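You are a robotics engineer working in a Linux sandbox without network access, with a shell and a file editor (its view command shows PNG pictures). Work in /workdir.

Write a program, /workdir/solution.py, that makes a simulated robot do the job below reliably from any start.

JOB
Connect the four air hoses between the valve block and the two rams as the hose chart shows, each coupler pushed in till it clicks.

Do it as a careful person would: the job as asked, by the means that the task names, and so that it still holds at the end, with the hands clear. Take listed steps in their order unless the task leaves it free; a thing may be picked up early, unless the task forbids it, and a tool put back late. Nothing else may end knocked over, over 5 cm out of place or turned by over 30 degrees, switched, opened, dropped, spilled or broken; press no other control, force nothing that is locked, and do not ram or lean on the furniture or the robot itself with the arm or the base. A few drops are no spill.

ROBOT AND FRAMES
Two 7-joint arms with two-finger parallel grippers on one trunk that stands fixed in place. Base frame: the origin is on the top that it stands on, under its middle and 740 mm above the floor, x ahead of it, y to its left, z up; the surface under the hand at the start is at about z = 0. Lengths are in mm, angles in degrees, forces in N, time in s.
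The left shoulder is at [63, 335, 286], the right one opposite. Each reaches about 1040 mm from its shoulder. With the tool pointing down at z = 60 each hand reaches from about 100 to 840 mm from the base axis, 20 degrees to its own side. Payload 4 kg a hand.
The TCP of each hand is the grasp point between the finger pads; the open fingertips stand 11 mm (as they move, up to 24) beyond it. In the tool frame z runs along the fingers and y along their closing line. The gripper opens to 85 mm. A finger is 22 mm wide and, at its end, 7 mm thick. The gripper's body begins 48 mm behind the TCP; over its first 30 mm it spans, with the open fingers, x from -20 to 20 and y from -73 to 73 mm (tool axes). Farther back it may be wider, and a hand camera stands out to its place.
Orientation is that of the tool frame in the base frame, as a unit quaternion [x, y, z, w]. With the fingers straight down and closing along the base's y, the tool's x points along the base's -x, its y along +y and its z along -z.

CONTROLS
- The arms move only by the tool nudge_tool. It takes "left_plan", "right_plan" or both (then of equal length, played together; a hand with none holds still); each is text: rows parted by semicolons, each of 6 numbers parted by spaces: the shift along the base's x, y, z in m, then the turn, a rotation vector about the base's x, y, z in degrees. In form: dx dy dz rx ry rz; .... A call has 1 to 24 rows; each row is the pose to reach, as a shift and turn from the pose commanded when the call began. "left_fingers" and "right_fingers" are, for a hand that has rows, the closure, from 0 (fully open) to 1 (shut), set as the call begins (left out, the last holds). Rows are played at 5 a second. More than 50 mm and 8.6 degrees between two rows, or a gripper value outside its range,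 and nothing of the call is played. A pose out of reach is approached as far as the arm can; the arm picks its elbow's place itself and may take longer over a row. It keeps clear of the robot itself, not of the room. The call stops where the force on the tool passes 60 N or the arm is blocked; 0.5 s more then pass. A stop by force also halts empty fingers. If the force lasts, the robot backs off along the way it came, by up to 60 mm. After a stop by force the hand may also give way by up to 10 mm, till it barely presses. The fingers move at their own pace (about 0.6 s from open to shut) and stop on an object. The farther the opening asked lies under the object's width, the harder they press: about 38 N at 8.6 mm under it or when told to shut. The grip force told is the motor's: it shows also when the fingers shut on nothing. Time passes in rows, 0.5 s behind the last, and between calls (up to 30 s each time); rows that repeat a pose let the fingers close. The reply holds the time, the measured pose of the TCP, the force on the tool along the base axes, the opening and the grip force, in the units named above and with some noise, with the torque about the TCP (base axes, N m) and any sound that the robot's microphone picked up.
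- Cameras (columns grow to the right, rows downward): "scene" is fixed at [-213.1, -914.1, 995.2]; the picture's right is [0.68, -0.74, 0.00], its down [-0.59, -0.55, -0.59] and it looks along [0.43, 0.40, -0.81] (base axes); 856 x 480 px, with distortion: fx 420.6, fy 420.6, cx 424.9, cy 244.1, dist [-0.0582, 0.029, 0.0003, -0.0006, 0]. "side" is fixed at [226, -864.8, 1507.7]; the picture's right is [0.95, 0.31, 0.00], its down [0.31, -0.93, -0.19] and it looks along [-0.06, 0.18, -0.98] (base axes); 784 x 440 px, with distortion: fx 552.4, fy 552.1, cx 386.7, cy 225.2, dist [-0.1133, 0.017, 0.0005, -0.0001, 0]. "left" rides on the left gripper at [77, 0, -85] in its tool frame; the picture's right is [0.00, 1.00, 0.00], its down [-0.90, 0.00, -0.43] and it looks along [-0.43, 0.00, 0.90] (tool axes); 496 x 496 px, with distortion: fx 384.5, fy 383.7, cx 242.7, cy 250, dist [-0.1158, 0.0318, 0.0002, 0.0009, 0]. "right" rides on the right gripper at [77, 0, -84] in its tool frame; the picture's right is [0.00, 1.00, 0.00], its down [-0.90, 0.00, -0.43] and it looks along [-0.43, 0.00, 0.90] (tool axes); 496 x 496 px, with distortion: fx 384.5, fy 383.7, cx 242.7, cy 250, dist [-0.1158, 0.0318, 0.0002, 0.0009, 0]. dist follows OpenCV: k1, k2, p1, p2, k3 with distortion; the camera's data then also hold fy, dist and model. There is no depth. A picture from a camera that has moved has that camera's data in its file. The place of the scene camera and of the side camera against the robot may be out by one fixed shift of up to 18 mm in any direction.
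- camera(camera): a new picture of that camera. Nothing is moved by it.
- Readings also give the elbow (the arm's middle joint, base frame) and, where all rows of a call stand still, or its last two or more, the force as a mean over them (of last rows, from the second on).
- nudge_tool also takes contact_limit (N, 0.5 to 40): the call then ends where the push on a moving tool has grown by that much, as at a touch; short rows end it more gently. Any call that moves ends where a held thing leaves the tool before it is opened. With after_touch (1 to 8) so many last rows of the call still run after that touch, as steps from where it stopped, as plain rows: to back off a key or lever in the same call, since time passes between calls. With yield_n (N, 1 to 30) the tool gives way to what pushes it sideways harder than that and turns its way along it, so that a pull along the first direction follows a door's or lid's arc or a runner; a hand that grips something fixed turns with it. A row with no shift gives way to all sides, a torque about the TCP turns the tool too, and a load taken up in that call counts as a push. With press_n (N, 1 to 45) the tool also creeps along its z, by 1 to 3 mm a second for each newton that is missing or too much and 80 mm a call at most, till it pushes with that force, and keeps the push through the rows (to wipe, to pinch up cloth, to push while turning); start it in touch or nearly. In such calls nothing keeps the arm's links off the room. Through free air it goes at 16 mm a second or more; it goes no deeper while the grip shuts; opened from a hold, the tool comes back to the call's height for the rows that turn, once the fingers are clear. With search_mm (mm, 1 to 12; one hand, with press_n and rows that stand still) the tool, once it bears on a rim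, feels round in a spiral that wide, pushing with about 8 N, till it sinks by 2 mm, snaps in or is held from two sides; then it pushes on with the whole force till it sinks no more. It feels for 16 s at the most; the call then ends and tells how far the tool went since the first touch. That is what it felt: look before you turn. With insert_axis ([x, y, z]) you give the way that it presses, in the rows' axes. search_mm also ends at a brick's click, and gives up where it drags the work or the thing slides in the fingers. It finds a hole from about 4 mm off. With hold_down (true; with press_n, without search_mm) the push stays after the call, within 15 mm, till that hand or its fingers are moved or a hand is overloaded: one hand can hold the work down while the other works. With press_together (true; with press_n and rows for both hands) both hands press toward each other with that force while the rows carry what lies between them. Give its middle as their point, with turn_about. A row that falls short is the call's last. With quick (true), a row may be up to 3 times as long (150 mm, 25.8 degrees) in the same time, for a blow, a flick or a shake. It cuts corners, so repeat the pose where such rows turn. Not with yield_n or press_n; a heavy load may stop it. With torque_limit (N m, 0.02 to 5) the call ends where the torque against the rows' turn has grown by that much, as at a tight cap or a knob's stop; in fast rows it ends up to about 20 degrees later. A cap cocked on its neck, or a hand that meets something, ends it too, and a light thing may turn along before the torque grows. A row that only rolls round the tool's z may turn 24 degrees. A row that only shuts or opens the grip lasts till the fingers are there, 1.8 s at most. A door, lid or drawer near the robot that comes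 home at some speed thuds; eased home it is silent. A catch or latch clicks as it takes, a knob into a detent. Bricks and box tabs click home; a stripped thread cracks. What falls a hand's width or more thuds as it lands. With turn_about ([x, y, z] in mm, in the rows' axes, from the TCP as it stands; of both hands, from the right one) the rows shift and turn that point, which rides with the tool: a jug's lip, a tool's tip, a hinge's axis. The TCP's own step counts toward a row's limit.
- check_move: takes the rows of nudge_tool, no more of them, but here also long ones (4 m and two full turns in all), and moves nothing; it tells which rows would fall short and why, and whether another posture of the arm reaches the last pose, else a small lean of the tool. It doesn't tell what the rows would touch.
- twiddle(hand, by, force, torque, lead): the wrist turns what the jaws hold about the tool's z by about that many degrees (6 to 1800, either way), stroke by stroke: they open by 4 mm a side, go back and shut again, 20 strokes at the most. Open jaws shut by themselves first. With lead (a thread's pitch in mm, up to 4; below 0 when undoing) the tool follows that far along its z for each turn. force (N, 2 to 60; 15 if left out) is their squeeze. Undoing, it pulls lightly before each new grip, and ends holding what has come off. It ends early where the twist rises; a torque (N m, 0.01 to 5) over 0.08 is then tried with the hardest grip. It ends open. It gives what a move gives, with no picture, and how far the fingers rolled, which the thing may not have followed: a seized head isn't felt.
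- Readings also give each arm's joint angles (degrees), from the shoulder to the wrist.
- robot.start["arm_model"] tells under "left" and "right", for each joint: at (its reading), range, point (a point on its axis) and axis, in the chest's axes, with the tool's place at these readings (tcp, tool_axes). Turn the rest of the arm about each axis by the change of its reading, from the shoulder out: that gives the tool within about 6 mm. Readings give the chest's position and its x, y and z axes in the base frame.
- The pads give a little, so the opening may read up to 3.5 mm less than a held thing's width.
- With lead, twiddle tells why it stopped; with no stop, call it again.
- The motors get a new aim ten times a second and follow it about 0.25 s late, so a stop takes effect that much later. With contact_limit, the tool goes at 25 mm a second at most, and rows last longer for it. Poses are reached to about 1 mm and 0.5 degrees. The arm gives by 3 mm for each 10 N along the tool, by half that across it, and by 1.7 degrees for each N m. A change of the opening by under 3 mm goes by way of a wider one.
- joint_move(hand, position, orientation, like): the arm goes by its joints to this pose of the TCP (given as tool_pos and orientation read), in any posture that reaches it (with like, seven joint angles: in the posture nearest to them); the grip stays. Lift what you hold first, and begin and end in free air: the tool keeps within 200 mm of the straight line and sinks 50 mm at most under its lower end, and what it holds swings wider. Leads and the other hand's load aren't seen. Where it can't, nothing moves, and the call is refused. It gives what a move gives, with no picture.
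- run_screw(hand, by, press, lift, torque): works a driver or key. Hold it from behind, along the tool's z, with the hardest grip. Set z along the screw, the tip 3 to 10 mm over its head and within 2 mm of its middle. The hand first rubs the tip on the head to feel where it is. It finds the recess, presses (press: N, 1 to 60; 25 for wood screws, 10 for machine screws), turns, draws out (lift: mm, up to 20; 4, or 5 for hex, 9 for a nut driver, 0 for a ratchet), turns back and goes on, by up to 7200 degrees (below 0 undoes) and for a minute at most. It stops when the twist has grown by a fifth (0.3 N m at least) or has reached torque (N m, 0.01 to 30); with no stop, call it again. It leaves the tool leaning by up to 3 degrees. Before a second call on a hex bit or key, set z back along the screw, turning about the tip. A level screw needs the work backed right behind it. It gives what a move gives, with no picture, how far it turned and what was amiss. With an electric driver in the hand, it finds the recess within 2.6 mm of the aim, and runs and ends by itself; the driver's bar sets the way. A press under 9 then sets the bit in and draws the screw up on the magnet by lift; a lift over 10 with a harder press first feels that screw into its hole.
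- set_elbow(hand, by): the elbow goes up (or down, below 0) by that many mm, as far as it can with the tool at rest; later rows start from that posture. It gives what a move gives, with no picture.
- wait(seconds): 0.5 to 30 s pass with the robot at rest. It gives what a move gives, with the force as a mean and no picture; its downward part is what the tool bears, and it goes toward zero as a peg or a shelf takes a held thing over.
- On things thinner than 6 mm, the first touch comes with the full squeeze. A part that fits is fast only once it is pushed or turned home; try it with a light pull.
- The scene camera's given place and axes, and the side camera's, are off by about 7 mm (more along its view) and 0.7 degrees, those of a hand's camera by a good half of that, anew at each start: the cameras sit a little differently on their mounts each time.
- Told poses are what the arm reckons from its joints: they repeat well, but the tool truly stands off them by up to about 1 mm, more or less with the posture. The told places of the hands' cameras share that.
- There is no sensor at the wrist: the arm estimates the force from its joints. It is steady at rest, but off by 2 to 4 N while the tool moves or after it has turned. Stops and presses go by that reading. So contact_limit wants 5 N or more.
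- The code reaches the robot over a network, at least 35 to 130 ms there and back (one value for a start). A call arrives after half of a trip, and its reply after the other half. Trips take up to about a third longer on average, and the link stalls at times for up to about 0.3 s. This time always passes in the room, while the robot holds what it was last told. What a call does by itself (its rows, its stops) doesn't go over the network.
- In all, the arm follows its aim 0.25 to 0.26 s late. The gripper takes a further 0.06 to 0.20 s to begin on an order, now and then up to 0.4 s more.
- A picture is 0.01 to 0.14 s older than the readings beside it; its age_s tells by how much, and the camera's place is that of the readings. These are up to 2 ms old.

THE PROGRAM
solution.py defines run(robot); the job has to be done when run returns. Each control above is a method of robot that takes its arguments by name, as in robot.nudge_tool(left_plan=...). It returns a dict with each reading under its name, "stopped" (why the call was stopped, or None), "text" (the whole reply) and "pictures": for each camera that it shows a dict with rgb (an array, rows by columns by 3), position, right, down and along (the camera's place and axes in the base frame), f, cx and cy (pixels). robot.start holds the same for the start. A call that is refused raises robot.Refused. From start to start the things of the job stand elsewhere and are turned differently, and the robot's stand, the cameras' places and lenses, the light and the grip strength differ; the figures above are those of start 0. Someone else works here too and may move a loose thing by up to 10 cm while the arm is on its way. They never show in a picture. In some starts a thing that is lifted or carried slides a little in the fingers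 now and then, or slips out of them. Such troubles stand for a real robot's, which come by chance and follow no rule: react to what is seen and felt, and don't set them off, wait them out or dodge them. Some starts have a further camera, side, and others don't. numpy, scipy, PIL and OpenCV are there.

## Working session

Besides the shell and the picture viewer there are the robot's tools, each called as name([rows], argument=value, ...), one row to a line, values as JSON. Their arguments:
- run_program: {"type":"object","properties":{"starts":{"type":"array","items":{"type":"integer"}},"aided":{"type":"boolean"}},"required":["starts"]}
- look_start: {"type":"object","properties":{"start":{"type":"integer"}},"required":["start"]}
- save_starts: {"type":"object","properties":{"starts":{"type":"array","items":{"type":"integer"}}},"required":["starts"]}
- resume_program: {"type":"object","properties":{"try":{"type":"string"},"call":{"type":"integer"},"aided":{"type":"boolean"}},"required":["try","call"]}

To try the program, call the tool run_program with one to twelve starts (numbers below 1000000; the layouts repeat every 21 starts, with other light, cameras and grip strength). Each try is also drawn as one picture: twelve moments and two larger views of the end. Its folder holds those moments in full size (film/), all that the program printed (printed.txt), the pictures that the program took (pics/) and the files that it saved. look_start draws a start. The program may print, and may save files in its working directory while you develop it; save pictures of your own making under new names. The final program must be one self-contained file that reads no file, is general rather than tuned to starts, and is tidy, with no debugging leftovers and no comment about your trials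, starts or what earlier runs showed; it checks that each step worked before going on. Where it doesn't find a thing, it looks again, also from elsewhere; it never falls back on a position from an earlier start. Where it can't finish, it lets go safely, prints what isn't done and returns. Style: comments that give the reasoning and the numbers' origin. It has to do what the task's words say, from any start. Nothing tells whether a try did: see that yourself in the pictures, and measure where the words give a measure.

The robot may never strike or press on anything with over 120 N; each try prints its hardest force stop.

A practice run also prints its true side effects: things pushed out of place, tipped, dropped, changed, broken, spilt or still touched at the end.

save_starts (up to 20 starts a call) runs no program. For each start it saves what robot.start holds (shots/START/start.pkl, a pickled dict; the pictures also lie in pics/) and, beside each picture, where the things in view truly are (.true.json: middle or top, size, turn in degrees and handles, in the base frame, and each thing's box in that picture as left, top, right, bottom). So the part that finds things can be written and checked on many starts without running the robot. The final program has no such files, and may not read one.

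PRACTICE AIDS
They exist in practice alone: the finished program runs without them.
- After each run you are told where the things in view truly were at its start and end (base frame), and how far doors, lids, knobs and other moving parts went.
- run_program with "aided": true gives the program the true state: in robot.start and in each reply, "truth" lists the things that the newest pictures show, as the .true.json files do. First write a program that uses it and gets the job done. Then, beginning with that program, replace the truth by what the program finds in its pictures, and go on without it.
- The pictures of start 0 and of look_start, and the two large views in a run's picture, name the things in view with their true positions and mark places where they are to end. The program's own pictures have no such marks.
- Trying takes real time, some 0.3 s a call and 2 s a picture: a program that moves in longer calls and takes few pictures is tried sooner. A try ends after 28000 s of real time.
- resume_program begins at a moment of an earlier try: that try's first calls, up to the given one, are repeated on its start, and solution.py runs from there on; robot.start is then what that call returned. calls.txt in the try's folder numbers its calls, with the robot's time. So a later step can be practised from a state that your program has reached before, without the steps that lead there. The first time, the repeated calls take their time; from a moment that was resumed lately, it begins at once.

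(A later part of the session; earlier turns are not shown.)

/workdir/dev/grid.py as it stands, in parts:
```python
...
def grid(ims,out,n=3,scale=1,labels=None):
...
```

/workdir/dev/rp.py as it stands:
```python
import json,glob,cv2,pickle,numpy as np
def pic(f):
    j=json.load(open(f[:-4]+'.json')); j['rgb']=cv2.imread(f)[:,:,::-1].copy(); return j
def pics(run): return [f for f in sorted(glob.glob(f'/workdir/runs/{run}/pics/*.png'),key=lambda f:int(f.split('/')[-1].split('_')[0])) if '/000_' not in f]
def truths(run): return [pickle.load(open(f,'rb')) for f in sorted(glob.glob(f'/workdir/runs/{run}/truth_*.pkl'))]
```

run_program(starts=[117,118,119,120,121,122,123,124,125,138,139,141])

```text
start 117: the program ran to its end; ended at 595 s after 247 calls; force stops 0; side effects: none; picture: runs/023_start117/film.png
truly, at the start (base frame, mm): blue air hose middle [377.0, 112.0, 4.0]; blue coupler middle [262.0, -31.0, 8.0], turned 140.0 degrees; blue coupler middle [502.0, 247.0, 8.0], turned -42.0 degrees; orange air hose middle [565.0, 504.0, 4.0]; orange coupler middle [445.0, 352.0, 8.0], turned 141.0 degrees; orange coupler middle [695.0, 648.0, 8.0], turned -41.0 degrees; green air hose middle [513.0, 347.0, 4.0]; green coupler middle [398.0, 166.0, 8.0], turned 147.0 degrees; green coupler middle [638.0, 519.0, 8.0], turned -35.0 degrees; yellow air hose middle [243.0, 228.0, 4.0]; yellow coupler middle [122.0, 77.0, 8.0], turned 140.0 degrees; yellow coupler middle [374.0, 370.0, 8.0], turned -42.0 degrees; hose chart middle [264.0, 576.0, 183.0], turned 37.0 degrees
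truly, at the end (base frame, mm): blue air hose middle [339.0, 215.0, 26.0]; blue coupler middle [299.0, 313.0, 40.0], turned 49.0 degrees; blue coupler middle [242.0, 256.0, 40.0], turned 45.0 degrees; orange air hose middle [459.0, 336.0, 25.0]; orange coupler middle [331.0, 344.0, 40.0], turned 46.0 degrees; orange coupler middle [451.0, 465.0, 40.0], turned 44.0 degrees; green air hose middle [341.0, 219.0, 30.0]; green coupler middle [183.0, 196.0, 40.0], turned -148.0 degrees; green coupler middle [363.0, 376.0, 40.0], turned -133.0 degrees; yellow air hose middle [522.0, 397.0, 29.0]; yellow coupler middle [511.0, 524.0, 40.0], turned 44.0 degrees; yellow coupler middle [395.0, 408.0, 40.0], turned 35.0 degrees; hose chart middle [264.0, 576.0, 183.0], turned 37.0 degrees
orange hose: connected to valve 2
orange hose: connected to nozzle ram A
blue hose: connected to valve 1
blue hose: connected to dose ram B
yellow hose: connected to nozzle ram B
yellow hose: connected to valve 4
green hose: connected to valve 3
green hose: connected to dose ram A
All four hoses are connected.

start 118: the program ran to its end; ended at 587 s after 243 calls; force stops 0; side effects: none; picture: runs/023_start118/film.png
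truly, at the start (base frame, mm): blue air hose middle [302.0, 225.0, 7.0]; blue coupler middle [228.0, 57.0, 8.0], turned 152.0 degrees; blue coupler middle [397.0, 381.0, 8.0], turned -32.0 degrees; orange air hose middle [463.0, 468.0, 4.0]; orange coupler middle [328.0, 328.0, 8.0], turned 134.0 degrees; orange coupler middle [590.0, 613.0, 8.0], turned -34.0 degrees; green air hose middle [568.0, 408.0, 4.0]; green coupler middle [424.0, 250.0, 8.0], turned 137.0 degrees; green coupler middle [722.0, 556.0, 8.0], turned -45.0 degrees; yellow air hose middle [251.0, 112.0, 4.0]; yellow coupler middle [149.0, -53.0, 8.0], turned 148.0 degrees; yellow coupler middle [362.0, 270.0, 8.0], turned -32.0 degrees; hose chart middle [269.0, 587.0, 183.0], turned 42.0 degrees
truly, at the end (base frame, mm): blue air hose middle [339.0, 215.0, 27.0]; blue coupler middle [299.0, 313.0, 40.0], turned -136.0 degrees; blue coupler middle [242.0, 256.0, 40.0], turned 62.0 degrees; orange air hose middle [460.0, 337.0, 25.0]; orange coupler middle [331.0, 345.0, 40.0], turned 47.0 degrees; orange coupler middle [451.0, 465.0, 40.0], turned 42.0 degrees; green air hose middle [341.0, 219.0, 31.0]; green coupler middle [183.0, 196.0, 40.0], turned 48.0 degrees; green coupler middle [363.0, 376.0, 40.0], turned 45.0 degrees; yellow air hose middle [522.0, 397.0, 28.0]; yellow coupler middle [394.0, 408.0, 40.0], turned 47.0 degrees; yellow coupler middle [511.0, 525.0, 40.0], turned 42.0 degrees; hose chart middle [269.0, 587.0, 183.0], turned 42.0 degrees
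orange hose: connected to nozzle ram A
orange hose: connected to valve 2
yellow hose: connected to nozzle ram B
yellow hose: connected to valve 4
blue hose: connected to valve 1
blue hose: connected to dose ram B
green hose: connected to valve 3
green hose: connected to dose ram A
All four hoses are connected.

start 119: the program ran to its end; ended at 1704 s after 541 calls; force stops 0; side effects: none; picture: runs/023_start119/film.png
truly, at the start (base frame, mm): blue air hose middle [198.0, -239.0, 4.0]; blue coupler middle [240.0, -62.0, 8.0], turned 170.0 degrees; blue coupler middle [119.0, -404.0, 8.0], turned -29.0 degrees; orange air hose middle [256.0, -760.0, 4.0]; orange coupler middle [261.0, -566.0, 8.0], turned -2.0 degrees; orange coupler middle [238.0, -952.0, 8.0], turned 176.0 degrees; green air hose middle [18.0, -660.0, 4.0]; green coupler middle [1.0, -447.0, 8.0], turned 3.0 degrees; green coupler middle [20.0, -873.0, 8.0], turned -178.0 degrees; yellow air hose middle [187.0, -289.0, 7.0]; yellow coupler middle [123.0, -106.0, 8.0], turned 17.0 degrees; yellow coupler middle [243.0, -474.0, 8.0], turned -161.0 degrees; hose chart middle [506.0, -602.0, 183.0], turned -94.0 degrees; star cookie middle [385.0, 75.0, 14.0], turned -60.0 degrees; star cookie middle [275.0, 60.0, 14.0], turned 9.0 degrees; sugar topper middle [265.0, 145.0, 31.0], turned -90.0 degrees
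truly, at the end (base frame, mm): blue air hose middle [161.0, -443.0, 28.0]; blue coupler middle [259.0, -402.0, 40.0], turned 89.0 degrees; blue coupler middle [259.0, -483.0, 40.0], turned 88.0 degrees; orange air hose middle [163.0, -613.0, 25.0]; orange coupler middle [259.0, -527.0, 40.0], turned -88.0 degrees; orange coupler middle [259.0, -698.0, 40.0], turned -90.0 degrees; green air hose middle [101.0, -689.0, 19.0]; green coupler middle [260.0, -572.0, 40.0], turned 90.0 degrees; green coupler middle [-1.0, -872.0, 8.0], turned 164.0 degrees; yellow air hose middle [102.0, -709.0, 17.0]; yellow coupler middle [259.0, -618.0, 40.0], turned -89.0 degrees; yellow coupler middle [-15.0, -859.0, 8.0], turned 153.0 degrees; hose chart middle [506.0, -602.0, 183.0], turned -94.0 degrees
orange hose: connected to nozzle ram A
orange hose: connected to valve 2
yellow hose: connected to valve 4
yellow hose: another hose lies in the fingers' way
yellow hose: another hose lies in the fingers' way
yellow hose: another hose lies in the fingers' way
yellow hose: another hose lies in the fingers' way
blue hose: connected to dose ram B
blue hose: connected to valve 1
yellow hose: another hose lies in the fingers' way
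yellow hose: shifted for a better grip
yellow hose: another hose lies in the fingers' way
yellow hose: it is not where it was seen
yellow hose: another hose lies in the fingers' way
yellow hose: it is not where it was seen
green hose: connected to valve 3
yellow hose: another hose lies in the fingers' way
green hose: another hose lies in the fingers' way
yellow hose: it is not where it was seen
green hose: another hose lies in the fingers' way
green hose: another hose lies in the fingers' way
green hose: another hose lies in the fingers' way
yellow hose: it is not where it was seen
green hose: another hose lies in the fingers' way
yellow hose: another hose lies in the fingers' way
yellow hose: another hose lies in the fingers' way
Not done: green hose to dose ram A, yellow hose to nozzle ram B.

start 120: the program ran to its end; ended at 616 s after 249 calls; force stops 0; side effects: none; picture: runs/023_start120/film.png
truly, at the start (base frame, mm): blue air hose middle [207.0, 62.0, 4.0]; blue coupler middle [64.0, -52.0, 8.0], turned 128.0 degrees; blue coupler middle [358.0, 168.0, 8.0], turned -54.0 degrees; orange air hose middle [631.0, 417.0, 7.0]; orange coupler middle [685.0, 238.0, 8.0], turned -155.0 degrees; orange coupler middle [661.0, 600.0, 8.0], turned -20.0 degrees; green air hose middle [539.0, 314.0, 4.0]; green coupler middle [441.0, 124.0, 8.0], turned 153.0 degrees; green coupler middle [642.0, 501.0, 8.0], turned -24.0 degrees; yellow air hose middle [233.0, 173.0, 4.0]; yellow coupler middle [119.0, 17.0, 8.0], turned 143.0 degrees; yellow coupler middle [357.0, 322.0, 8.0], turned -39.0 degrees; hose chart middle [251.0, 562.0, 183.0], turned 46.0 degrees
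truly, at the end (base frame, mm): blue air hose middle [340.0, 214.0, 26.0]; blue coupler middle [242.0, 256.0, 40.0], turned -137.0 degrees; blue coupler middle [299.0, 313.0, 40.0], turned 41.0 degrees; orange air hose middle [461.0, 335.0, 33.0]; orange coupler middle [331.0, 344.0, 40.0], turned -146.0 degrees; orange coupler middle [451.0, 465.0, 40.0], turned -133.0 degrees; green air hose middle [341.0, 218.0, 30.0]; green coupler middle [183.0, 196.0, 40.0], turned 45.0 degrees; green coupler middle [363.0, 376.0, 40.0], turned 44.0 degrees; yellow air hose middle [522.0, 397.0, 27.0]; yellow coupler middle [511.0, 524.0, 39.0], turned 56.0 degrees; yellow coupler middle [395.0, 408.0, 40.0], turned 52.0 degrees; hose chart middle [251.0, 562.0, 183.0], turned 46.0 degrees
blue hose: connected to valve 1
blue hose: connected to dose ram B
green hose: connected to dose ram A
green hose: connected to valve 3
yellow hose: connected to nozzle ram B
yellow hose: connected to valve 4
orange hose: connected to valve 2
orange hose: connected to nozzle ram A
All four hoses are connected.

start 121: the program ran to its end; ended at 850 s after 333 calls; force stops 0; side effects: none; picture: runs/023_start121/film.png
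truly, at the start (base frame, mm): blue air hose middle [249.0, -419.0, 4.0]; blue coupler middle [194.0, -244.0, 8.0], turned 17.0 degrees; blue coupler middle [293.0, -597.0, 8.0], turned -165.0 degrees; orange air hose middle [156.0, -681.0, 7.0]; orange coupler middle [210.0, -495.0, 8.0], turned -20.0 degrees; orange coupler middle [98.0, -866.0, 8.0], turned 164.0 degrees; green air hose middle [185.0, -692.0, 4.0]; green coupler middle [132.0, -486.0, 8.0], turned 12.0 degrees; green coupler middle [211.0, -903.0, 8.0], turned -177.0 degrees; yellow air hose middle [200.0, -384.0, 4.0]; yellow coupler middle [148.0, -198.0, 8.0], turned 14.0 degrees; yellow coupler middle [236.0, -574.0, 8.0], turned -170.0 degrees; hose chart middle [543.0, -624.0, 183.0], turned -94.0 degrees; star cookie middle [435.0, 75.0, 14.0], turned -60.0 degrees; star cookie middle [325.0, 60.0, 14.0], turned 9.0 degrees; sugar topper middle [315.0, 145.0, 31.0], turned -90.0 degrees
truly, at the end (base frame, mm): blue air hose middle [210.0, -443.0, 32.0]; blue coupler middle [309.0, -402.0, 40.0], turned -81.0 degrees; blue coupler middle [310.0, -483.0, 40.0], turned -90.0 degrees; orange air hose middle [212.0, -613.0, 29.0]; orange coupler middle [309.0, -528.0, 40.0], turned -89.0 degrees; orange coupler middle [309.0, -698.0, 40.0], turned -91.0 degrees; green air hose middle [215.0, -445.0, 29.0]; green coupler middle [309.0, -318.0, 40.0], turned 89.0 degrees; green coupler middle [309.0, -572.0, 40.0], turned -91.0 degrees; yellow air hose middle [212.0, -700.0, 27.0]; yellow coupler middle [309.0, -617.0, 40.0], turned -91.0 degrees; yellow coupler middle [309.0, -782.0, 40.0], turned -92.0 degrees; hose chart middle [543.0, -624.0, 183.0], turned -94.0 degrees
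yellow hose: connected to nozzle ram B
yellow hose: another hose lies in the fingers' way
yellow hose: shifted for a better grip
yellow hose: it has slid in the fingers
yellow hose: connected to valve 4
orange hose: connected to valve 2
orange hose: connected to nozzle ram A
green hose: connected to valve 3
green hose: connected to dose ram A
blue hose: shifted for a better grip
blue hose: connected to dose ram B
blue hose: connected to valve 1
All four hoses are connected.

start 122: the program ran to its end; ended at 760 s after 289 calls; force stops 0; side effects: none; picture: runs/023_start122/film.png
truly, at the start (base frame, mm): blue air hose middle [119.0, -379.0, 4.0]; blue coupler middle [118.0, -195.0, 8.0], turned -1.0 degrees; blue coupler middle [108.0, -562.0, 8.0], turned 178.0 degrees; orange air hose middle [287.0, -648.0, 4.0]; orange coupler middle [287.0, -454.0, 8.0], turned -1.0 degrees; orange coupler middle [275.0, -841.0, 8.0], turned 177.0 degrees; green air hose middle [195.0, -669.0, 4.0]; green coupler middle [178.0, -456.0, 8.0], turned 4.0 degrees; green coupler middle [199.0, -882.0, 8.0], turned -178.0 degrees; yellow air hose middle [268.0, -236.0, 4.0]; yellow coupler middle [288.0, -44.0, 8.0], turned -7.0 degrees; yellow coupler middle [235.0, -427.0, 8.0], turned 171.0 degrees; hose chart middle [527.0, -430.0, 183.0], turned -89.0 degrees; star cookie middle [435.0, 125.0, 14.0], turned -60.0 degrees; star cookie middle [325.0, 110.0, 14.0], turned 9.0 degrees; sugar topper middle [315.0, 195.0, 31.0], turned -90.0 degrees
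truly, at the end (base frame, mm): blue air hose middle [211.0, -396.0, 28.0]; blue coupler middle [309.0, -433.0, 40.0], turned -92.0 degrees; blue coupler middle [309.0, -352.0, 40.0], turned -90.0 degrees; orange air hose middle [212.0, -562.0, 27.0]; orange coupler middle [309.0, -648.0, 40.0], turned -87.0 degrees; orange coupler middle [309.0, -478.0, 40.0], turned -92.0 degrees; green air hose middle [215.0, -396.0, 25.0]; green coupler middle [309.0, -268.0, 39.0], turned -71.0 degrees; green coupler middle [309.0, -523.0, 40.0], turned -91.0 degrees; yellow air hose middle [211.0, -650.0, 27.0]; yellow coupler middle [309.0, -568.0, 40.0], turned -89.0 degrees; yellow coupler middle [309.0, -732.0, 40.0], turned -87.0 degrees
yellow hose: connected to valve 4
yellow hose: connected to nozzle ram B
orange hose: connected to valve 2
orange hose: connected to nozzle ram A
green hose: connected to valve 3
green hose: connected to dose ram A
blue hose: shifted for a better grip
blue hose: connected to valve 1
blue hose: connected to dose ram B
All four hoses are connected.

start 123: the program ran to its end; ended at 758 s after 267 calls; force stops 0; side effects: none; picture: runs/023_start123/film.png
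truly, at the start (base frame, mm): blue air hose middle [214.0, -367.0, 8.0]; blue coupler middle [143.0, -197.0, 8.0], turned -153.0 degrees; blue coupler middle [277.0, -539.0, 8.0], turned 13.0 degrees; orange air hose middle [200.0, -624.0, 4.0]; orange coupler middle [136.0, -441.0, 8.0], turned 18.0 degrees; orange coupler middle [251.0, -811.0, 8.0], turned -164.0 degrees; green air hose middle [180.0, -728.0, 4.0]; green coupler middle [146.0, -517.0, 8.0], turned 8.0 degrees; green coupler middle [200.0, -941.0, 8.0], turned -174.0 degrees; yellow air hose middle [265.0, -311.0, 4.0]; yellow coupler middle [277.0, -119.0, 8.0], turned 1.0 degrees; yellow coupler middle [215.0, -496.0, 8.0], turned 162.0 degrees; star cookie middle [435.0, 125.0, 14.0], turned -60.0 degrees; star cookie middle [325.0, 110.0, 14.0], turned 9.0 degrees; pastry board middle [355.0, 195.0, 4.0], turned -90.0 degrees; sugar topper middle [315.0, 195.0, 31.0], turned -90.0 degrees
truly, at the end (base frame, mm): blue air hose middle [212.0, -395.0, 23.0]; blue coupler middle [309.0, -433.0, 40.0], turned -91.0 degrees; blue coupler middle [309.0, -352.0, 40.0], turned -90.0 degrees; orange air hose middle [212.0, -563.0, 25.0]; orange coupler middle [309.0, -648.0, 40.0], turned -88.0 degrees; orange coupler middle [309.0, -478.0, 39.0], turned -102.0 degrees; green air hose middle [215.0, -396.0, 29.0]; green coupler middle [309.0, -268.0, 40.0], turned 90.0 degrees; green coupler middle [309.0, -523.0, 40.0], turned 92.0 degrees; yellow air hose middle [212.0, -651.0, 24.0]; yellow coupler middle [309.0, -568.0, 40.0], turned -80.0 degrees; yellow coupler middle [309.0, -732.0, 40.0], turned -88.0 degrees; hose chart middle [544.0, -469.0, 183.0], turned -74.0 degrees
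yellow hose: connected to valve 4
yellow hose: connected to nozzle ram B
orange hose: connected to valve 2
orange hose: connected to nozzle ram A
blue hose: connected to valve 1
blue hose: connected to dose ram B
green hose: connected to valve 3
green hose: connected to dose ram A
All four hoses are connected.

start 124: the program ran to its end; ended at 700 s after 263 calls; force stops 0; side effects: none; picture: runs/023_start124/film.png
truly, at the start (base frame, mm): blue air hose middle [289.0, -319.0, 4.0]; blue coupler middle [279.0, -136.0, 8.0], turned 2.0 degrees; blue coupler middle [286.0, -503.0, 8.0], turned -180.0 degrees; orange air hose middle [290.0, -759.0, 4.0]; orange coupler middle [264.0, -567.0, 8.0], turned 7.0 degrees; orange coupler middle [303.0, -952.0, 8.0], turned -175.0 degrees; green air hose middle [162.0, -696.0, 4.0]; green coupler middle [94.0, -493.0, 8.0], turned 18.0 degrees; green coupler middle [216.0, -902.0, 8.0], turned -164.0 degrees; yellow air hose middle [253.0, -235.0, 4.0]; yellow coupler middle [221.0, -45.0, 8.0], turned 9.0 degrees; yellow coupler middle [272.0, -428.0, 8.0], turned -173.0 degrees; hose chart middle [523.0, -452.0, 183.0], turned -84.0 degrees; star cookie middle [435.0, 125.0, 14.0], turned -60.0 degrees; star cookie middle [325.0, 110.0, 14.0], turned 9.0 degrees; pastry board middle [355.0, 195.0, 4.0], turned -90.0 degrees
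truly, at the end (base frame, mm): blue air hose middle [212.0, -395.0, 23.0]; blue coupler middle [309.0, -433.0, 40.0], turned -103.0 degrees; blue coupler middle [309.0, -352.0, 40.0], turned -96.0 degrees; orange air hose middle [212.0, -563.0, 27.0]; orange coupler middle [309.0, -648.0, 40.0], turned -74.0 degrees; orange coupler middle [309.0, -478.0, 40.0], turned -100.0 degrees; green air hose middle [214.0, -396.0, 28.0]; green coupler middle [309.0, -268.0, 40.0], turned 82.0 degrees; green coupler middle [309.0, -523.0, 40.0], turned -104.0 degrees; yellow air hose middle [212.0, -650.0, 26.0]; yellow coupler middle [309.0, -568.0, 40.0], turned -91.0 degrees; yellow coupler middle [309.0, -732.0, 40.0], turned -89.0 degrees; hose chart middle [523.0, -452.0, 183.0], turned -84.0 degrees
yellow hose: connected to valve 4
yellow hose: connected to nozzle ram B
orange hose: connected to valve 2
orange hose: connected to nozzle ram A
blue hose: connected to valve 1
blue hose: connected to dose ram B
green hose: connected to valve 3
green hose: connected to dose ram A
All four hoses are connected.

start 125: the program ran to its end; ended at 764 s after 265 calls; force stops 0; side effects: none; picture: runs/023_start125/film.png
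truly, at the start (base frame, mm): blue air hose middle [254.0, -202.0, 4.0]; blue coupler middle [193.0, -28.0, 8.0], turned 18.0 degrees; blue coupler middle [302.0, -379.0, 8.0], turned -164.0 degrees; orange air hose middle [190.0, -757.0, 4.0]; orange coupler middle [241.0, -570.0, 8.0], turned -16.0 degrees; orange coupler middle [127.0, -940.0, 8.0], turned 162.0 degrees; green air hose middle [71.0, -630.0, 4.0]; green coupler middle [73.0, -416.0, 8.0], turned -1.0 degrees; green coupler middle [55.0, -843.0, 8.0], turned 177.0 degrees; yellow air hose middle [165.0, -296.0, 4.0]; yellow coupler middle [119.0, -108.0, 8.0], turned 13.0 degrees; yellow coupler middle [199.0, -487.0, 8.0], turned -169.0 degrees; hose chart middle [541.0, -500.0, 183.0], turned -89.0 degrees; star cookie middle [435.0, 125.0, 14.0], turned -60.0 degrees; star cookie middle [325.0, 110.0, 14.0], turned 9.0 degrees; pastry board middle [355.0, 195.0, 4.0], turned -90.0 degrees
truly, at the end (base frame, mm): blue air hose middle [212.0, -395.0, 27.0]; blue coupler middle [309.0, -433.0, 40.0], turned -105.0 degrees; blue coupler middle [309.0, -352.0, 40.0], turned -90.0 degrees; orange air hose middle [211.0, -563.0, 29.0]; orange coupler middle [309.0, -478.0, 39.0], turned -81.0 degrees; orange coupler middle [309.0, -648.0, 40.0], turned -91.0 degrees; green air hose middle [215.0, -395.0, 23.0]; green coupler middle [309.0, -268.0, 40.0], turned 166.0 degrees; green coupler middle [308.0, -523.0, 40.0], turned -97.0 degrees; yellow air hose middle [210.0, -650.0, 32.0]; yellow coupler middle [309.0, -568.0, 40.0], turned -90.0 degrees; yellow coupler middle [309.0, -732.0, 40.0], turned -89.0 degrees; hose chart middle [541.0, -500.0, 183.0], turned -89.0 degrees
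green hose: connected to valve 3
green hose: connected to dose ram A
orange hose: connected to valve 2
orange hose: connected to nozzle ram A
yellow hose: connected to valve 4
yellow hose: connected to nozzle ram B
blue hose: connected to valve 1
blue hose: connected to dose ram B
All four hoses are connected.

start 138: the program ran to its end; ended at 587 s after 249 calls; force stops 0; side effects: none; picture: runs/023_start138/film.png
truly, at the start (base frame, mm): blue air hose middle [377.0, 112.0, 4.0]; blue coupler middle [262.0, -31.0, 8.0], turned 140.0 degrees; blue coupler middle [502.0, 247.0, 8.0], turned -42.0 degrees; orange air hose middle [565.0, 504.0, 4.0]; orange coupler middle [445.0, 352.0, 8.0], turned 141.0 degrees; orange coupler middle [695.0, 648.0, 8.0], turned -41.0 degrees; green air hose middle [513.0, 347.0, 4.0]; green coupler middle [398.0, 166.0, 8.0], turned 147.0 degrees; green coupler middle [638.0, 519.0, 8.0], turned -35.0 degrees; yellow air hose middle [243.0, 228.0, 4.0]; yellow coupler middle [122.0, 77.0, 8.0], turned 140.0 degrees; yellow coupler middle [374.0, 370.0, 8.0], turned -42.0 degrees; hose chart middle [264.0, 576.0, 183.0], turned 37.0 degrees
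truly, at the end (base frame, mm): blue air hose middle [339.0, 214.0, 27.0]; blue coupler middle [242.0, 255.0, 40.0], turned -135.0 degrees; blue coupler middle [299.0, 313.0, 40.0], turned -133.0 degrees; orange air hose middle [460.0, 337.0, 25.0]; orange coupler middle [331.0, 345.0, 40.0], turned 50.0 degrees; orange coupler middle [451.0, 465.0, 40.0], turned 44.0 degrees; green air hose middle [341.0, 219.0, 32.0]; green coupler middle [183.0, 196.0, 40.0], turned 41.0 degrees; green coupler middle [363.0, 376.0, 40.0], turned 37.0 degrees; yellow air hose middle [522.0, 397.0, 29.0]; yellow coupler middle [511.0, 524.0, 40.0], turned 44.0 degrees; yellow coupler middle [395.0, 408.0, 40.0], turned -127.0 degrees; hose chart middle [264.0, 576.0, 183.0], turned 37.0 degrees
orange hose: connected to valve 2
orange hose: connected to nozzle ram A
blue hose: connected to dose ram B
blue hose: connected to valve 1
yellow hose: connected to nozzle ram B
yellow hose: connected to valve 4
green hose: connected to valve 3
green hose: connected to dose ram A
All four hoses are connected.

start 139: the program ran to its end; ended at 581 s after 244 calls; force stops 0; side effects: none; picture: runs/023_start139/film.png
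truly, at the start (base frame, mm): blue air hose middle [302.0, 225.0, 7.0]; blue coupler middle [228.0, 57.0, 8.0], turned 152.0 degrees; blue coupler middle [397.0, 381.0, 8.0], turned -32.0 degrees; orange air hose middle [463.0, 468.0, 4.0]; orange coupler middle [328.0, 328.0, 8.0], turned 134.0 degrees; orange coupler middle [590.0, 613.0, 8.0], turned -34.0 degrees; green air hose middle [568.0, 408.0, 4.0]; green coupler middle [424.0, 250.0, 8.0], turned 137.0 degrees; green coupler middle [722.0, 556.0, 8.0], turned -45.0 degrees; yellow air hose middle [251.0, 112.0, 4.0]; yellow coupler middle [149.0, -53.0, 8.0], turned 148.0 degrees; yellow coupler middle [362.0, 270.0, 8.0], turned -32.0 degrees; hose chart middle [269.0, 587.0, 183.0], turned 42.0 degrees
truly, at the end (base frame, mm): blue air hose middle [339.0, 214.0, 29.0]; blue coupler middle [299.0, 313.0, 40.0], turned -135.0 degrees; blue coupler middle [242.0, 256.0, 40.0], turned -135.0 degrees; orange air hose middle [460.0, 336.0, 26.0]; orange coupler middle [331.0, 344.0, 40.0], turned 47.0 degrees; orange coupler middle [451.0, 465.0, 40.0], turned 39.0 degrees; green air hose middle [341.0, 219.0, 32.0]; green coupler middle [183.0, 196.0, 40.0], turned 44.0 degrees; green coupler middle [363.0, 376.0, 40.0], turned 45.0 degrees; yellow air hose middle [522.0, 397.0, 29.0]; yellow coupler middle [394.0, 408.0, 40.0], turned 45.0 degrees; yellow coupler middle [511.0, 524.0, 40.0], turned 144.0 degrees; hose chart middle [269.0, 587.0, 183.0], turned 42.0 degrees
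orange hose: connected to nozzle ram A
orange hose: connected to valve 2
yellow hose: connected to nozzle ram B
yellow hose: connected to valve 4
blue hose: connected to valve 1
blue hose: connected to dose ram B
green hose: connected to valve 3
green hose: connected to dose ram A
All four hoses are connected.

start 141: the program ran to its end; ended at 609 s after 250 calls; force stops 0; side effects: none; picture: runs/023_start141/film.png
truly, at the start (base frame, mm): blue air hose middle [207.0, 62.0, 4.0]; blue coupler middle [64.0, -52.0, 8.0], turned 128.0 degrees; blue coupler middle [358.0, 167.0, 8.0], turned -54.0 degrees; orange air hose middle [632.0, 417.0, 7.0]; orange coupler middle [685.0, 238.0, 8.0], turned -155.0 degrees; orange coupler middle [661.0, 600.0, 8.0], turned -20.0 degrees; green air hose middle [539.0, 314.0, 4.0]; green coupler middle [441.0, 124.0, 8.0], turned 153.0 degrees; green coupler middle [642.0, 501.0, 8.0], turned -24.0 degrees; yellow air hose middle [233.0, 173.0, 4.0]; yellow coupler middle [119.0, 17.0, 8.0], turned 143.0 degrees; yellow coupler middle [357.0, 322.0, 8.0], turned -39.0 degrees; hose chart middle [251.0, 562.0, 183.0], turned 46.0 degrees
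truly, at the end (base frame, mm): blue air hose middle [340.0, 214.0, 26.0]; blue coupler middle [242.0, 256.0, 40.0], turned 46.0 degrees; blue coupler middle [299.0, 313.0, 40.0], turned 45.0 degrees; orange air hose middle [460.0, 335.0, 33.0]; orange coupler middle [331.0, 344.0, 40.0], turned 45.0 degrees; orange coupler middle [452.0, 465.0, 40.0], turned 46.0 degrees; green air hose middle [341.0, 218.0, 30.0]; green coupler middle [183.0, 196.0, 40.0], turned 45.0 degrees; green coupler middle [363.0, 376.0, 40.0], turned 44.0 degrees; yellow air hose middle [522.0, 397.0, 28.0]; yellow coupler middle [511.0, 524.0, 40.0], turned 47.0 degrees; yellow coupler middle [395.0, 408.0, 40.0], turned -121.0 degrees; hose chart middle [251.0, 562.0, 183.0], turned 46.0 degrees
blue hose: connected to valve 1
blue hose: connected to dose ram B
green hose: connected to dose ram A
green hose: connected to valve 3
yellow hose: connected to nozzle ram B
yellow hose: connected to valve 4
orange hose: connected to valve 2
orange hose: connected to nozzle ram A
All four hoses are connected.
```

View /workdir/runs/023_start119/film.png

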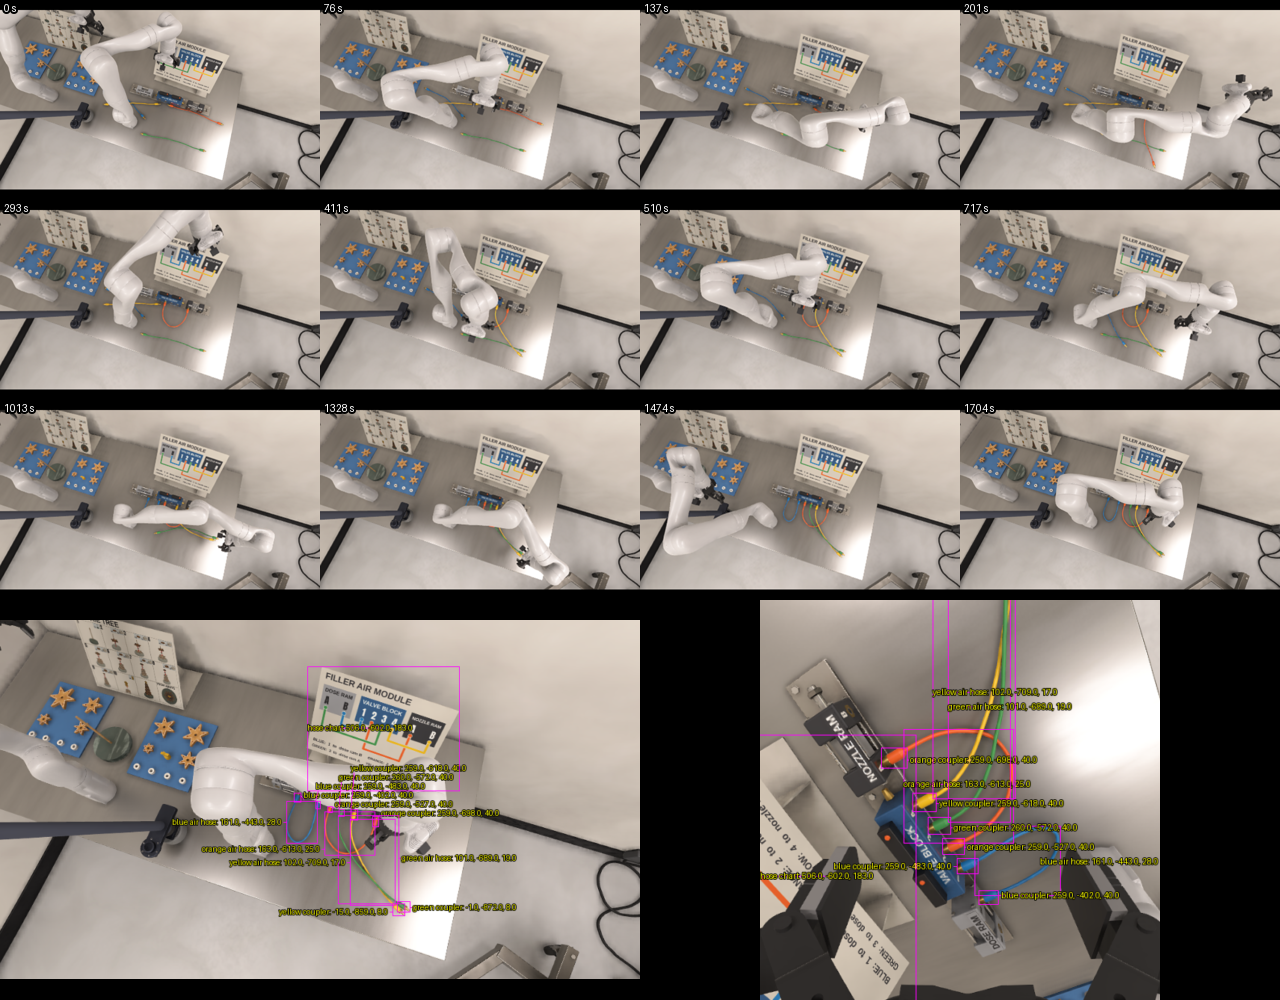

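```bash
cd /workdir; cp solution.py /tmp/solution_023.py; cp -r src /tmp/src_023; grep camera runs/023_start119/calls.txt | awk '{printf "%s@%s ", $1, $2}'; echo; ls runs/023_start119/pics | grep png | tr '\n' ' '; cat dev/cases.py; cat dev/montage.py; cat dev/grid.py
```

```text
5@20.9 7@26.8 9@31.7 11@34.7 13@37.8 15@42.7 18@61.0 20@76.2 22@79.8 26@121.0 28@122.9 40@155.2 49@169.2 51@172.6 54@181.4 61@204.3 63@206.8 73@234.3 83@258.3 85@272.6 87@278.1 91@302.8 93@304.8 108@341.8 117@356.4 119@359.8 122@373.6 127@391.9 129@394.6 132@405.2 134@410.8 136@418.8 139@433.3 141@435.9 144@443.5 146@449.1 148@457.1 150@462.0 153@472.7 155@477.2 159@490.1 161@492.4 164@506.4 166@510.5 169@524.4 171@533.8 174@545.9 176@549.8 178@569.3 180@571.6 183@585.7 185@589.8 188@603.5 190@614.1 193@626.6 195@630.4 199@650.0 201@652.0 216@687.7 225@705.0 227@709.8 229@717.2 231@723.1 233@725.6 241@740.7 250@764.5 252@779.4 254@783.1 258@798.7 260@801.4 263@812.0 265@817.6 267@825.6 270@839.4 272@841.9 284@867.4 286@873.1 288@881.1 291@894.5 293@896.8 296@906.4 298@912.0 300@920.0 302@926.1 305@936.4 307@941.2 309@952.5 311@955.2 314@961.9 316@967.5 318@975.6 320@986.0 323@996.3 325@1000.9 327@1013.5 329@1016.5 332@1023.2 334@1028.9 336@1036.9 339@1056.1 341@1058.7 344@1065.4 346@1071.0 348@1079.0 350@1088.5 353@1098.7 355@1103.2 359@1120.1 361@1122.7 374@1152.3 383@1167.2 385@1170.8 388@1184.5 395@1207.7 397@1210.4 400@1221.6 402@1227.3 404@1235.5 406@1242.5 409@1252.8 411@1257.4 413@1270.3 415@1272.9 418@1280.5 420@1286.0 422@1294.1 424@1300.9 427@1311.2 429@1315.8 431@1328.2 433@1330.8 436@1337.9 438@1343.5 440@1351.5 443@1367.0 445@1369.5 448@1377.1 450@1382.8 452@1390.9 455@1405.9 457@1408.4 460@1416.0 462@1421.7 464@1429.7 467@1444.3 469@1446.8 472@1454.3 474@1460.0 476@1468.1 478@1474.3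 481@1484.8 483@1489.4 487@1502.8 489@1505.2 492@1518.7 494@1522.8 497@1536.9 499@1542.8 502@1555.2 504@1558.9 506@1573.8 508@1576.2 511@1596.4 513@1600.6 516@1614.5 518@1617.5 521@1629.8 523@1633.5 525@1646.8 527@1649.4 530@1663.8 532@1668.1 535@1682.1 538@1690.4 540@1692.7 
000_left.png 000_right.png 000_scene.png 000_side.png 006_right.png 009_right.png 011_right.png 014_right.png 016_right.png 019_right.png 023_right.png 026_right.png 028_right.png 034_right.png 036_right.png 052_right.png 062_right.png 064_right.png 068_right.png 077_right.png 079_right.png 091_right.png 103_right.png 106_right.png 108_right.png 113_right.png 115_right.png 132_right.png 142_right.png 144_right.png 148_right.png 154_right.png 156_right.png 159_right.png 162_right.png 164_right.png 168_right.png 170_right.png 173_right.png 175_right.png 178_right.png 180_right.png 183_right.png 185_right.png 190_right.png 192_right.png 195_right.png 198_right.png 201_right.png 203_right.png 207_right.png 209_right.png 212_right.png 214_right.png 217_right.png 219_right.png 223_right.png 225_right.png 228_right.png 230_right.png 235_right.png 237_right.png 253_right.png 262_right.png 264_right.png 267_right.png 269_right.png 271_right.png 279_right.png 289_right.png 291_right.png 293_right.png 297_right.png 299_right.png 303_right.png 305_right.png 307_right.png 310_right.png 312_right.png 325_right.png 327_right.png 329_right.png 333_right.png 335_right.png 338_right.png 340_right.png 342_right.png 344_right.png 347_right.png 349_right.png 352_right.png 354_right.png 357_right.png 359_right.png 361_right.png 363_right.png 366_right.png 368_right.png 371_right.png 373_right.png 376_right.png 378_right.png 380_right.png 383_right.png 385_right.png 388_right.png 391_right.png 393_right.png 395_right.png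 398_right.png 400_right.png 404_right.png 406_right.png 420_right.png 429_right.png 431_right.png 434_right.png 442_right.png 444_right.png 447_right.png 449_right.png 451_right.png 453_right.png 456_right.png 459_right.png 461_right.png 463_right.png 466_right.png 468_right.png 470_right.png 472_right.png 475_right.png 477_right.png 480_right.png 482_right.png 485_right.png 487_right.png 489_right.png 492_right.png 494_right.png 497_right.png 499_right.png 501_right.png 505_right.png 507_right.png 510_right.png 512_right.png 514_right.png 517_right.png 519_right.png 522_right.png 524_right.png 526_right.png 529_right.png 532_right.png 534_right.png 538_right.png 540_right.png 543_right.png 545_right.png 548_right.png 550_right.png 554_right.png 556_right.png 558_right.png 560_right.png 563_right.png 565_right.png 568_right.png 570_right.png 573_right.png 575_right.png 578_right.png 580_right.png 583_right.png 585_right.png 588_right.png 591_right.png 593_right.png """Recorded pictures of a run with what the log says about them."""
import sys,pickle,re,glob,os; sys.path.insert(0,'/workdir/dev')
import rp,numpy as np,sol
from sol import *
def nums(s): return np.array(re.findall(r'-?\d+\.?\d*(?:e-?\d+)?',s),float)
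class Run_:
    def __init__(s,run):
        s.run=run; s.L=open(f'/workdir/runs/{run}/log.txt').read().splitlines()
        s.cams=[int(re.match(r'  #(\d+)',l).group(1)) for l in s.L if re.match(r'  #\d+ camera',l)]
        s.P=rp.pics(run)
        mod=[l for l in s.L if l.startswith('[')][-1]
        a=nums(mod.split('[(')[0]); s.module=Frame(a[0],a[1],a[3]); s.err=a[4:10]
    def view(s,n): return View(rp.pic(s.P[s.cams.index(n)])).corrected(s.err)
    def truth(s,n): return pickle.load(open(f'/workdir/runs/{s.run}/truth_{n:03d}.pkl','rb'))
    def before(s,i,k):
        return [int(re.match(r'  #(\d+)',l).group(1)) for l in s.L[:i] if re.match(r'  #\d+ camera',l)][-k:]
    def colour_after(s,i):
        return next((l.split()[0] for l in s.L[i:] if ' hose: ' in l),None)
    def blank(s,view):
        j=Job.__new__(Job); j.module=s.module; return j.keep_hoses(view)
def hand_pose(view_raw):
    """The hand's pose from the (uncorrected) camera's."""
    j=np.array([[0,1,0],[-0.90,0,-0.43],[-0.43,0,0.90]],float); u,_,vt=np.linalg.svd(j); j=u@vt
    tool=view_raw.axes.T@j
    return tool
import pickle, numpy as np, cv2, sys
def load(s): return pickle.load(open(f'/workdir/shots/{s}/start.pkl','rb'))
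if __name__=='__main__':
    cam=sys.argv[1]; ss=[int(a) for a in sys.argv[3:]]
    ims=[]
    for s in ss:
        d=load(s)
        if cam not in d['pictures']: continue
        im=d['pictures'][cam]['rgb'][:,:,::-1].copy()
        cv2.putText(im,str(s),(10,30),0,1,(0,0,255),2)
        ims.append(im)
    H=max(i.shape[0] for i in ims); W=max(i.shape[1] for i in ims)
    ims=[cv2.copyMakeBorder(i,0,H-i.shape[0],0,W-i.shape[1],0) for i in ims]
    n=2 if W>700 else 3
    while len(ims)%n: ims.append(ims[0]*0)
    cv2.imwrite(sys.argv[2],np.vstack([np.hstack(ims[i:i+n]) for i in range(0,len(ims),n)]))
import cv2,sys,numpy as np
def grid(ims,out,n=3,scale=1,labels=None):
    ims=[cv2.imread(i) if isinstance(i,str) else i for i in ims]
    ims=[cv2.resize(i,None,fx=scale,fy=scale,interpolation=cv2.INTER_CUBIC if scale>1 else cv2.INTER_AREA) for i in ims]
    if labels:
        for i,l in zip(ims,labels): cv2.putText(i,str(l),(5,18),0,0.55,(0,0,255),2)
    H=max(i.shape[0] for i in ims); W=max(i.shape[1] for i in ims)
    ims=[cv2.copyMakeBorder(i,0,H-i.shape[0],0,W-i.shape[1],0) for i in ims]
    n=min(n,len(ims))
    while len(ims)%n: ims.append(ims[0]*0)
    cv2.imwrite(out,np.vstack([np.hstack(ims[i:i+n]) for i in range(0,len(ims),n)]))
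if __name__=='__main__':
    fs=sys.argv[4:]
    grid(fs,sys.argv[1],int(sys.argv[2]),float(sys.argv[3]),[f.split('/')[-1][:-4] for f in fs])
```

```bash
cd /workdir; cat dev/rp.py; python3 - <<'EOF'
import sys,glob; sys.path.insert(0,'dev')
from grid import grid
cams=[int(l.split()[0]) for l in open('runs/023_start119/calls.txt') if 'camera' in l]
P=sorted(p for p in glob.glob('runs/023_start119/pics/*_right.png') if '000_' not in p)
print(len(cams),len(P))
sel=[136,139,141,159,161,178,180,258,260,270,272,291,293,309,311,327,329,339,341,395]
grid([P[cams.index(n)] for n in sel],'view/a.png',5,0.62,sel)
EOF
```

```text
import json,glob,cv2,pickle,numpy as np
def pic(f):
    j=json.load(open(f[:-4]+'.json')); j['rgb']=cv2.imread(f)[:,:,::-1].copy(); return j
def pics(run): return [f for f in sorted(glob.glob(f'/workdir/runs/{run}/pics/*.png'),key=lambda f:int(f.split('/')[-1].split('_')[0])) if '/000_' not in f]
def truths(run): return [pickle.load(open(f,'rb')) for f in sorted(glob.glob(f'/workdir/runs/{run}/truth_*.pkl'))]
175 175
```

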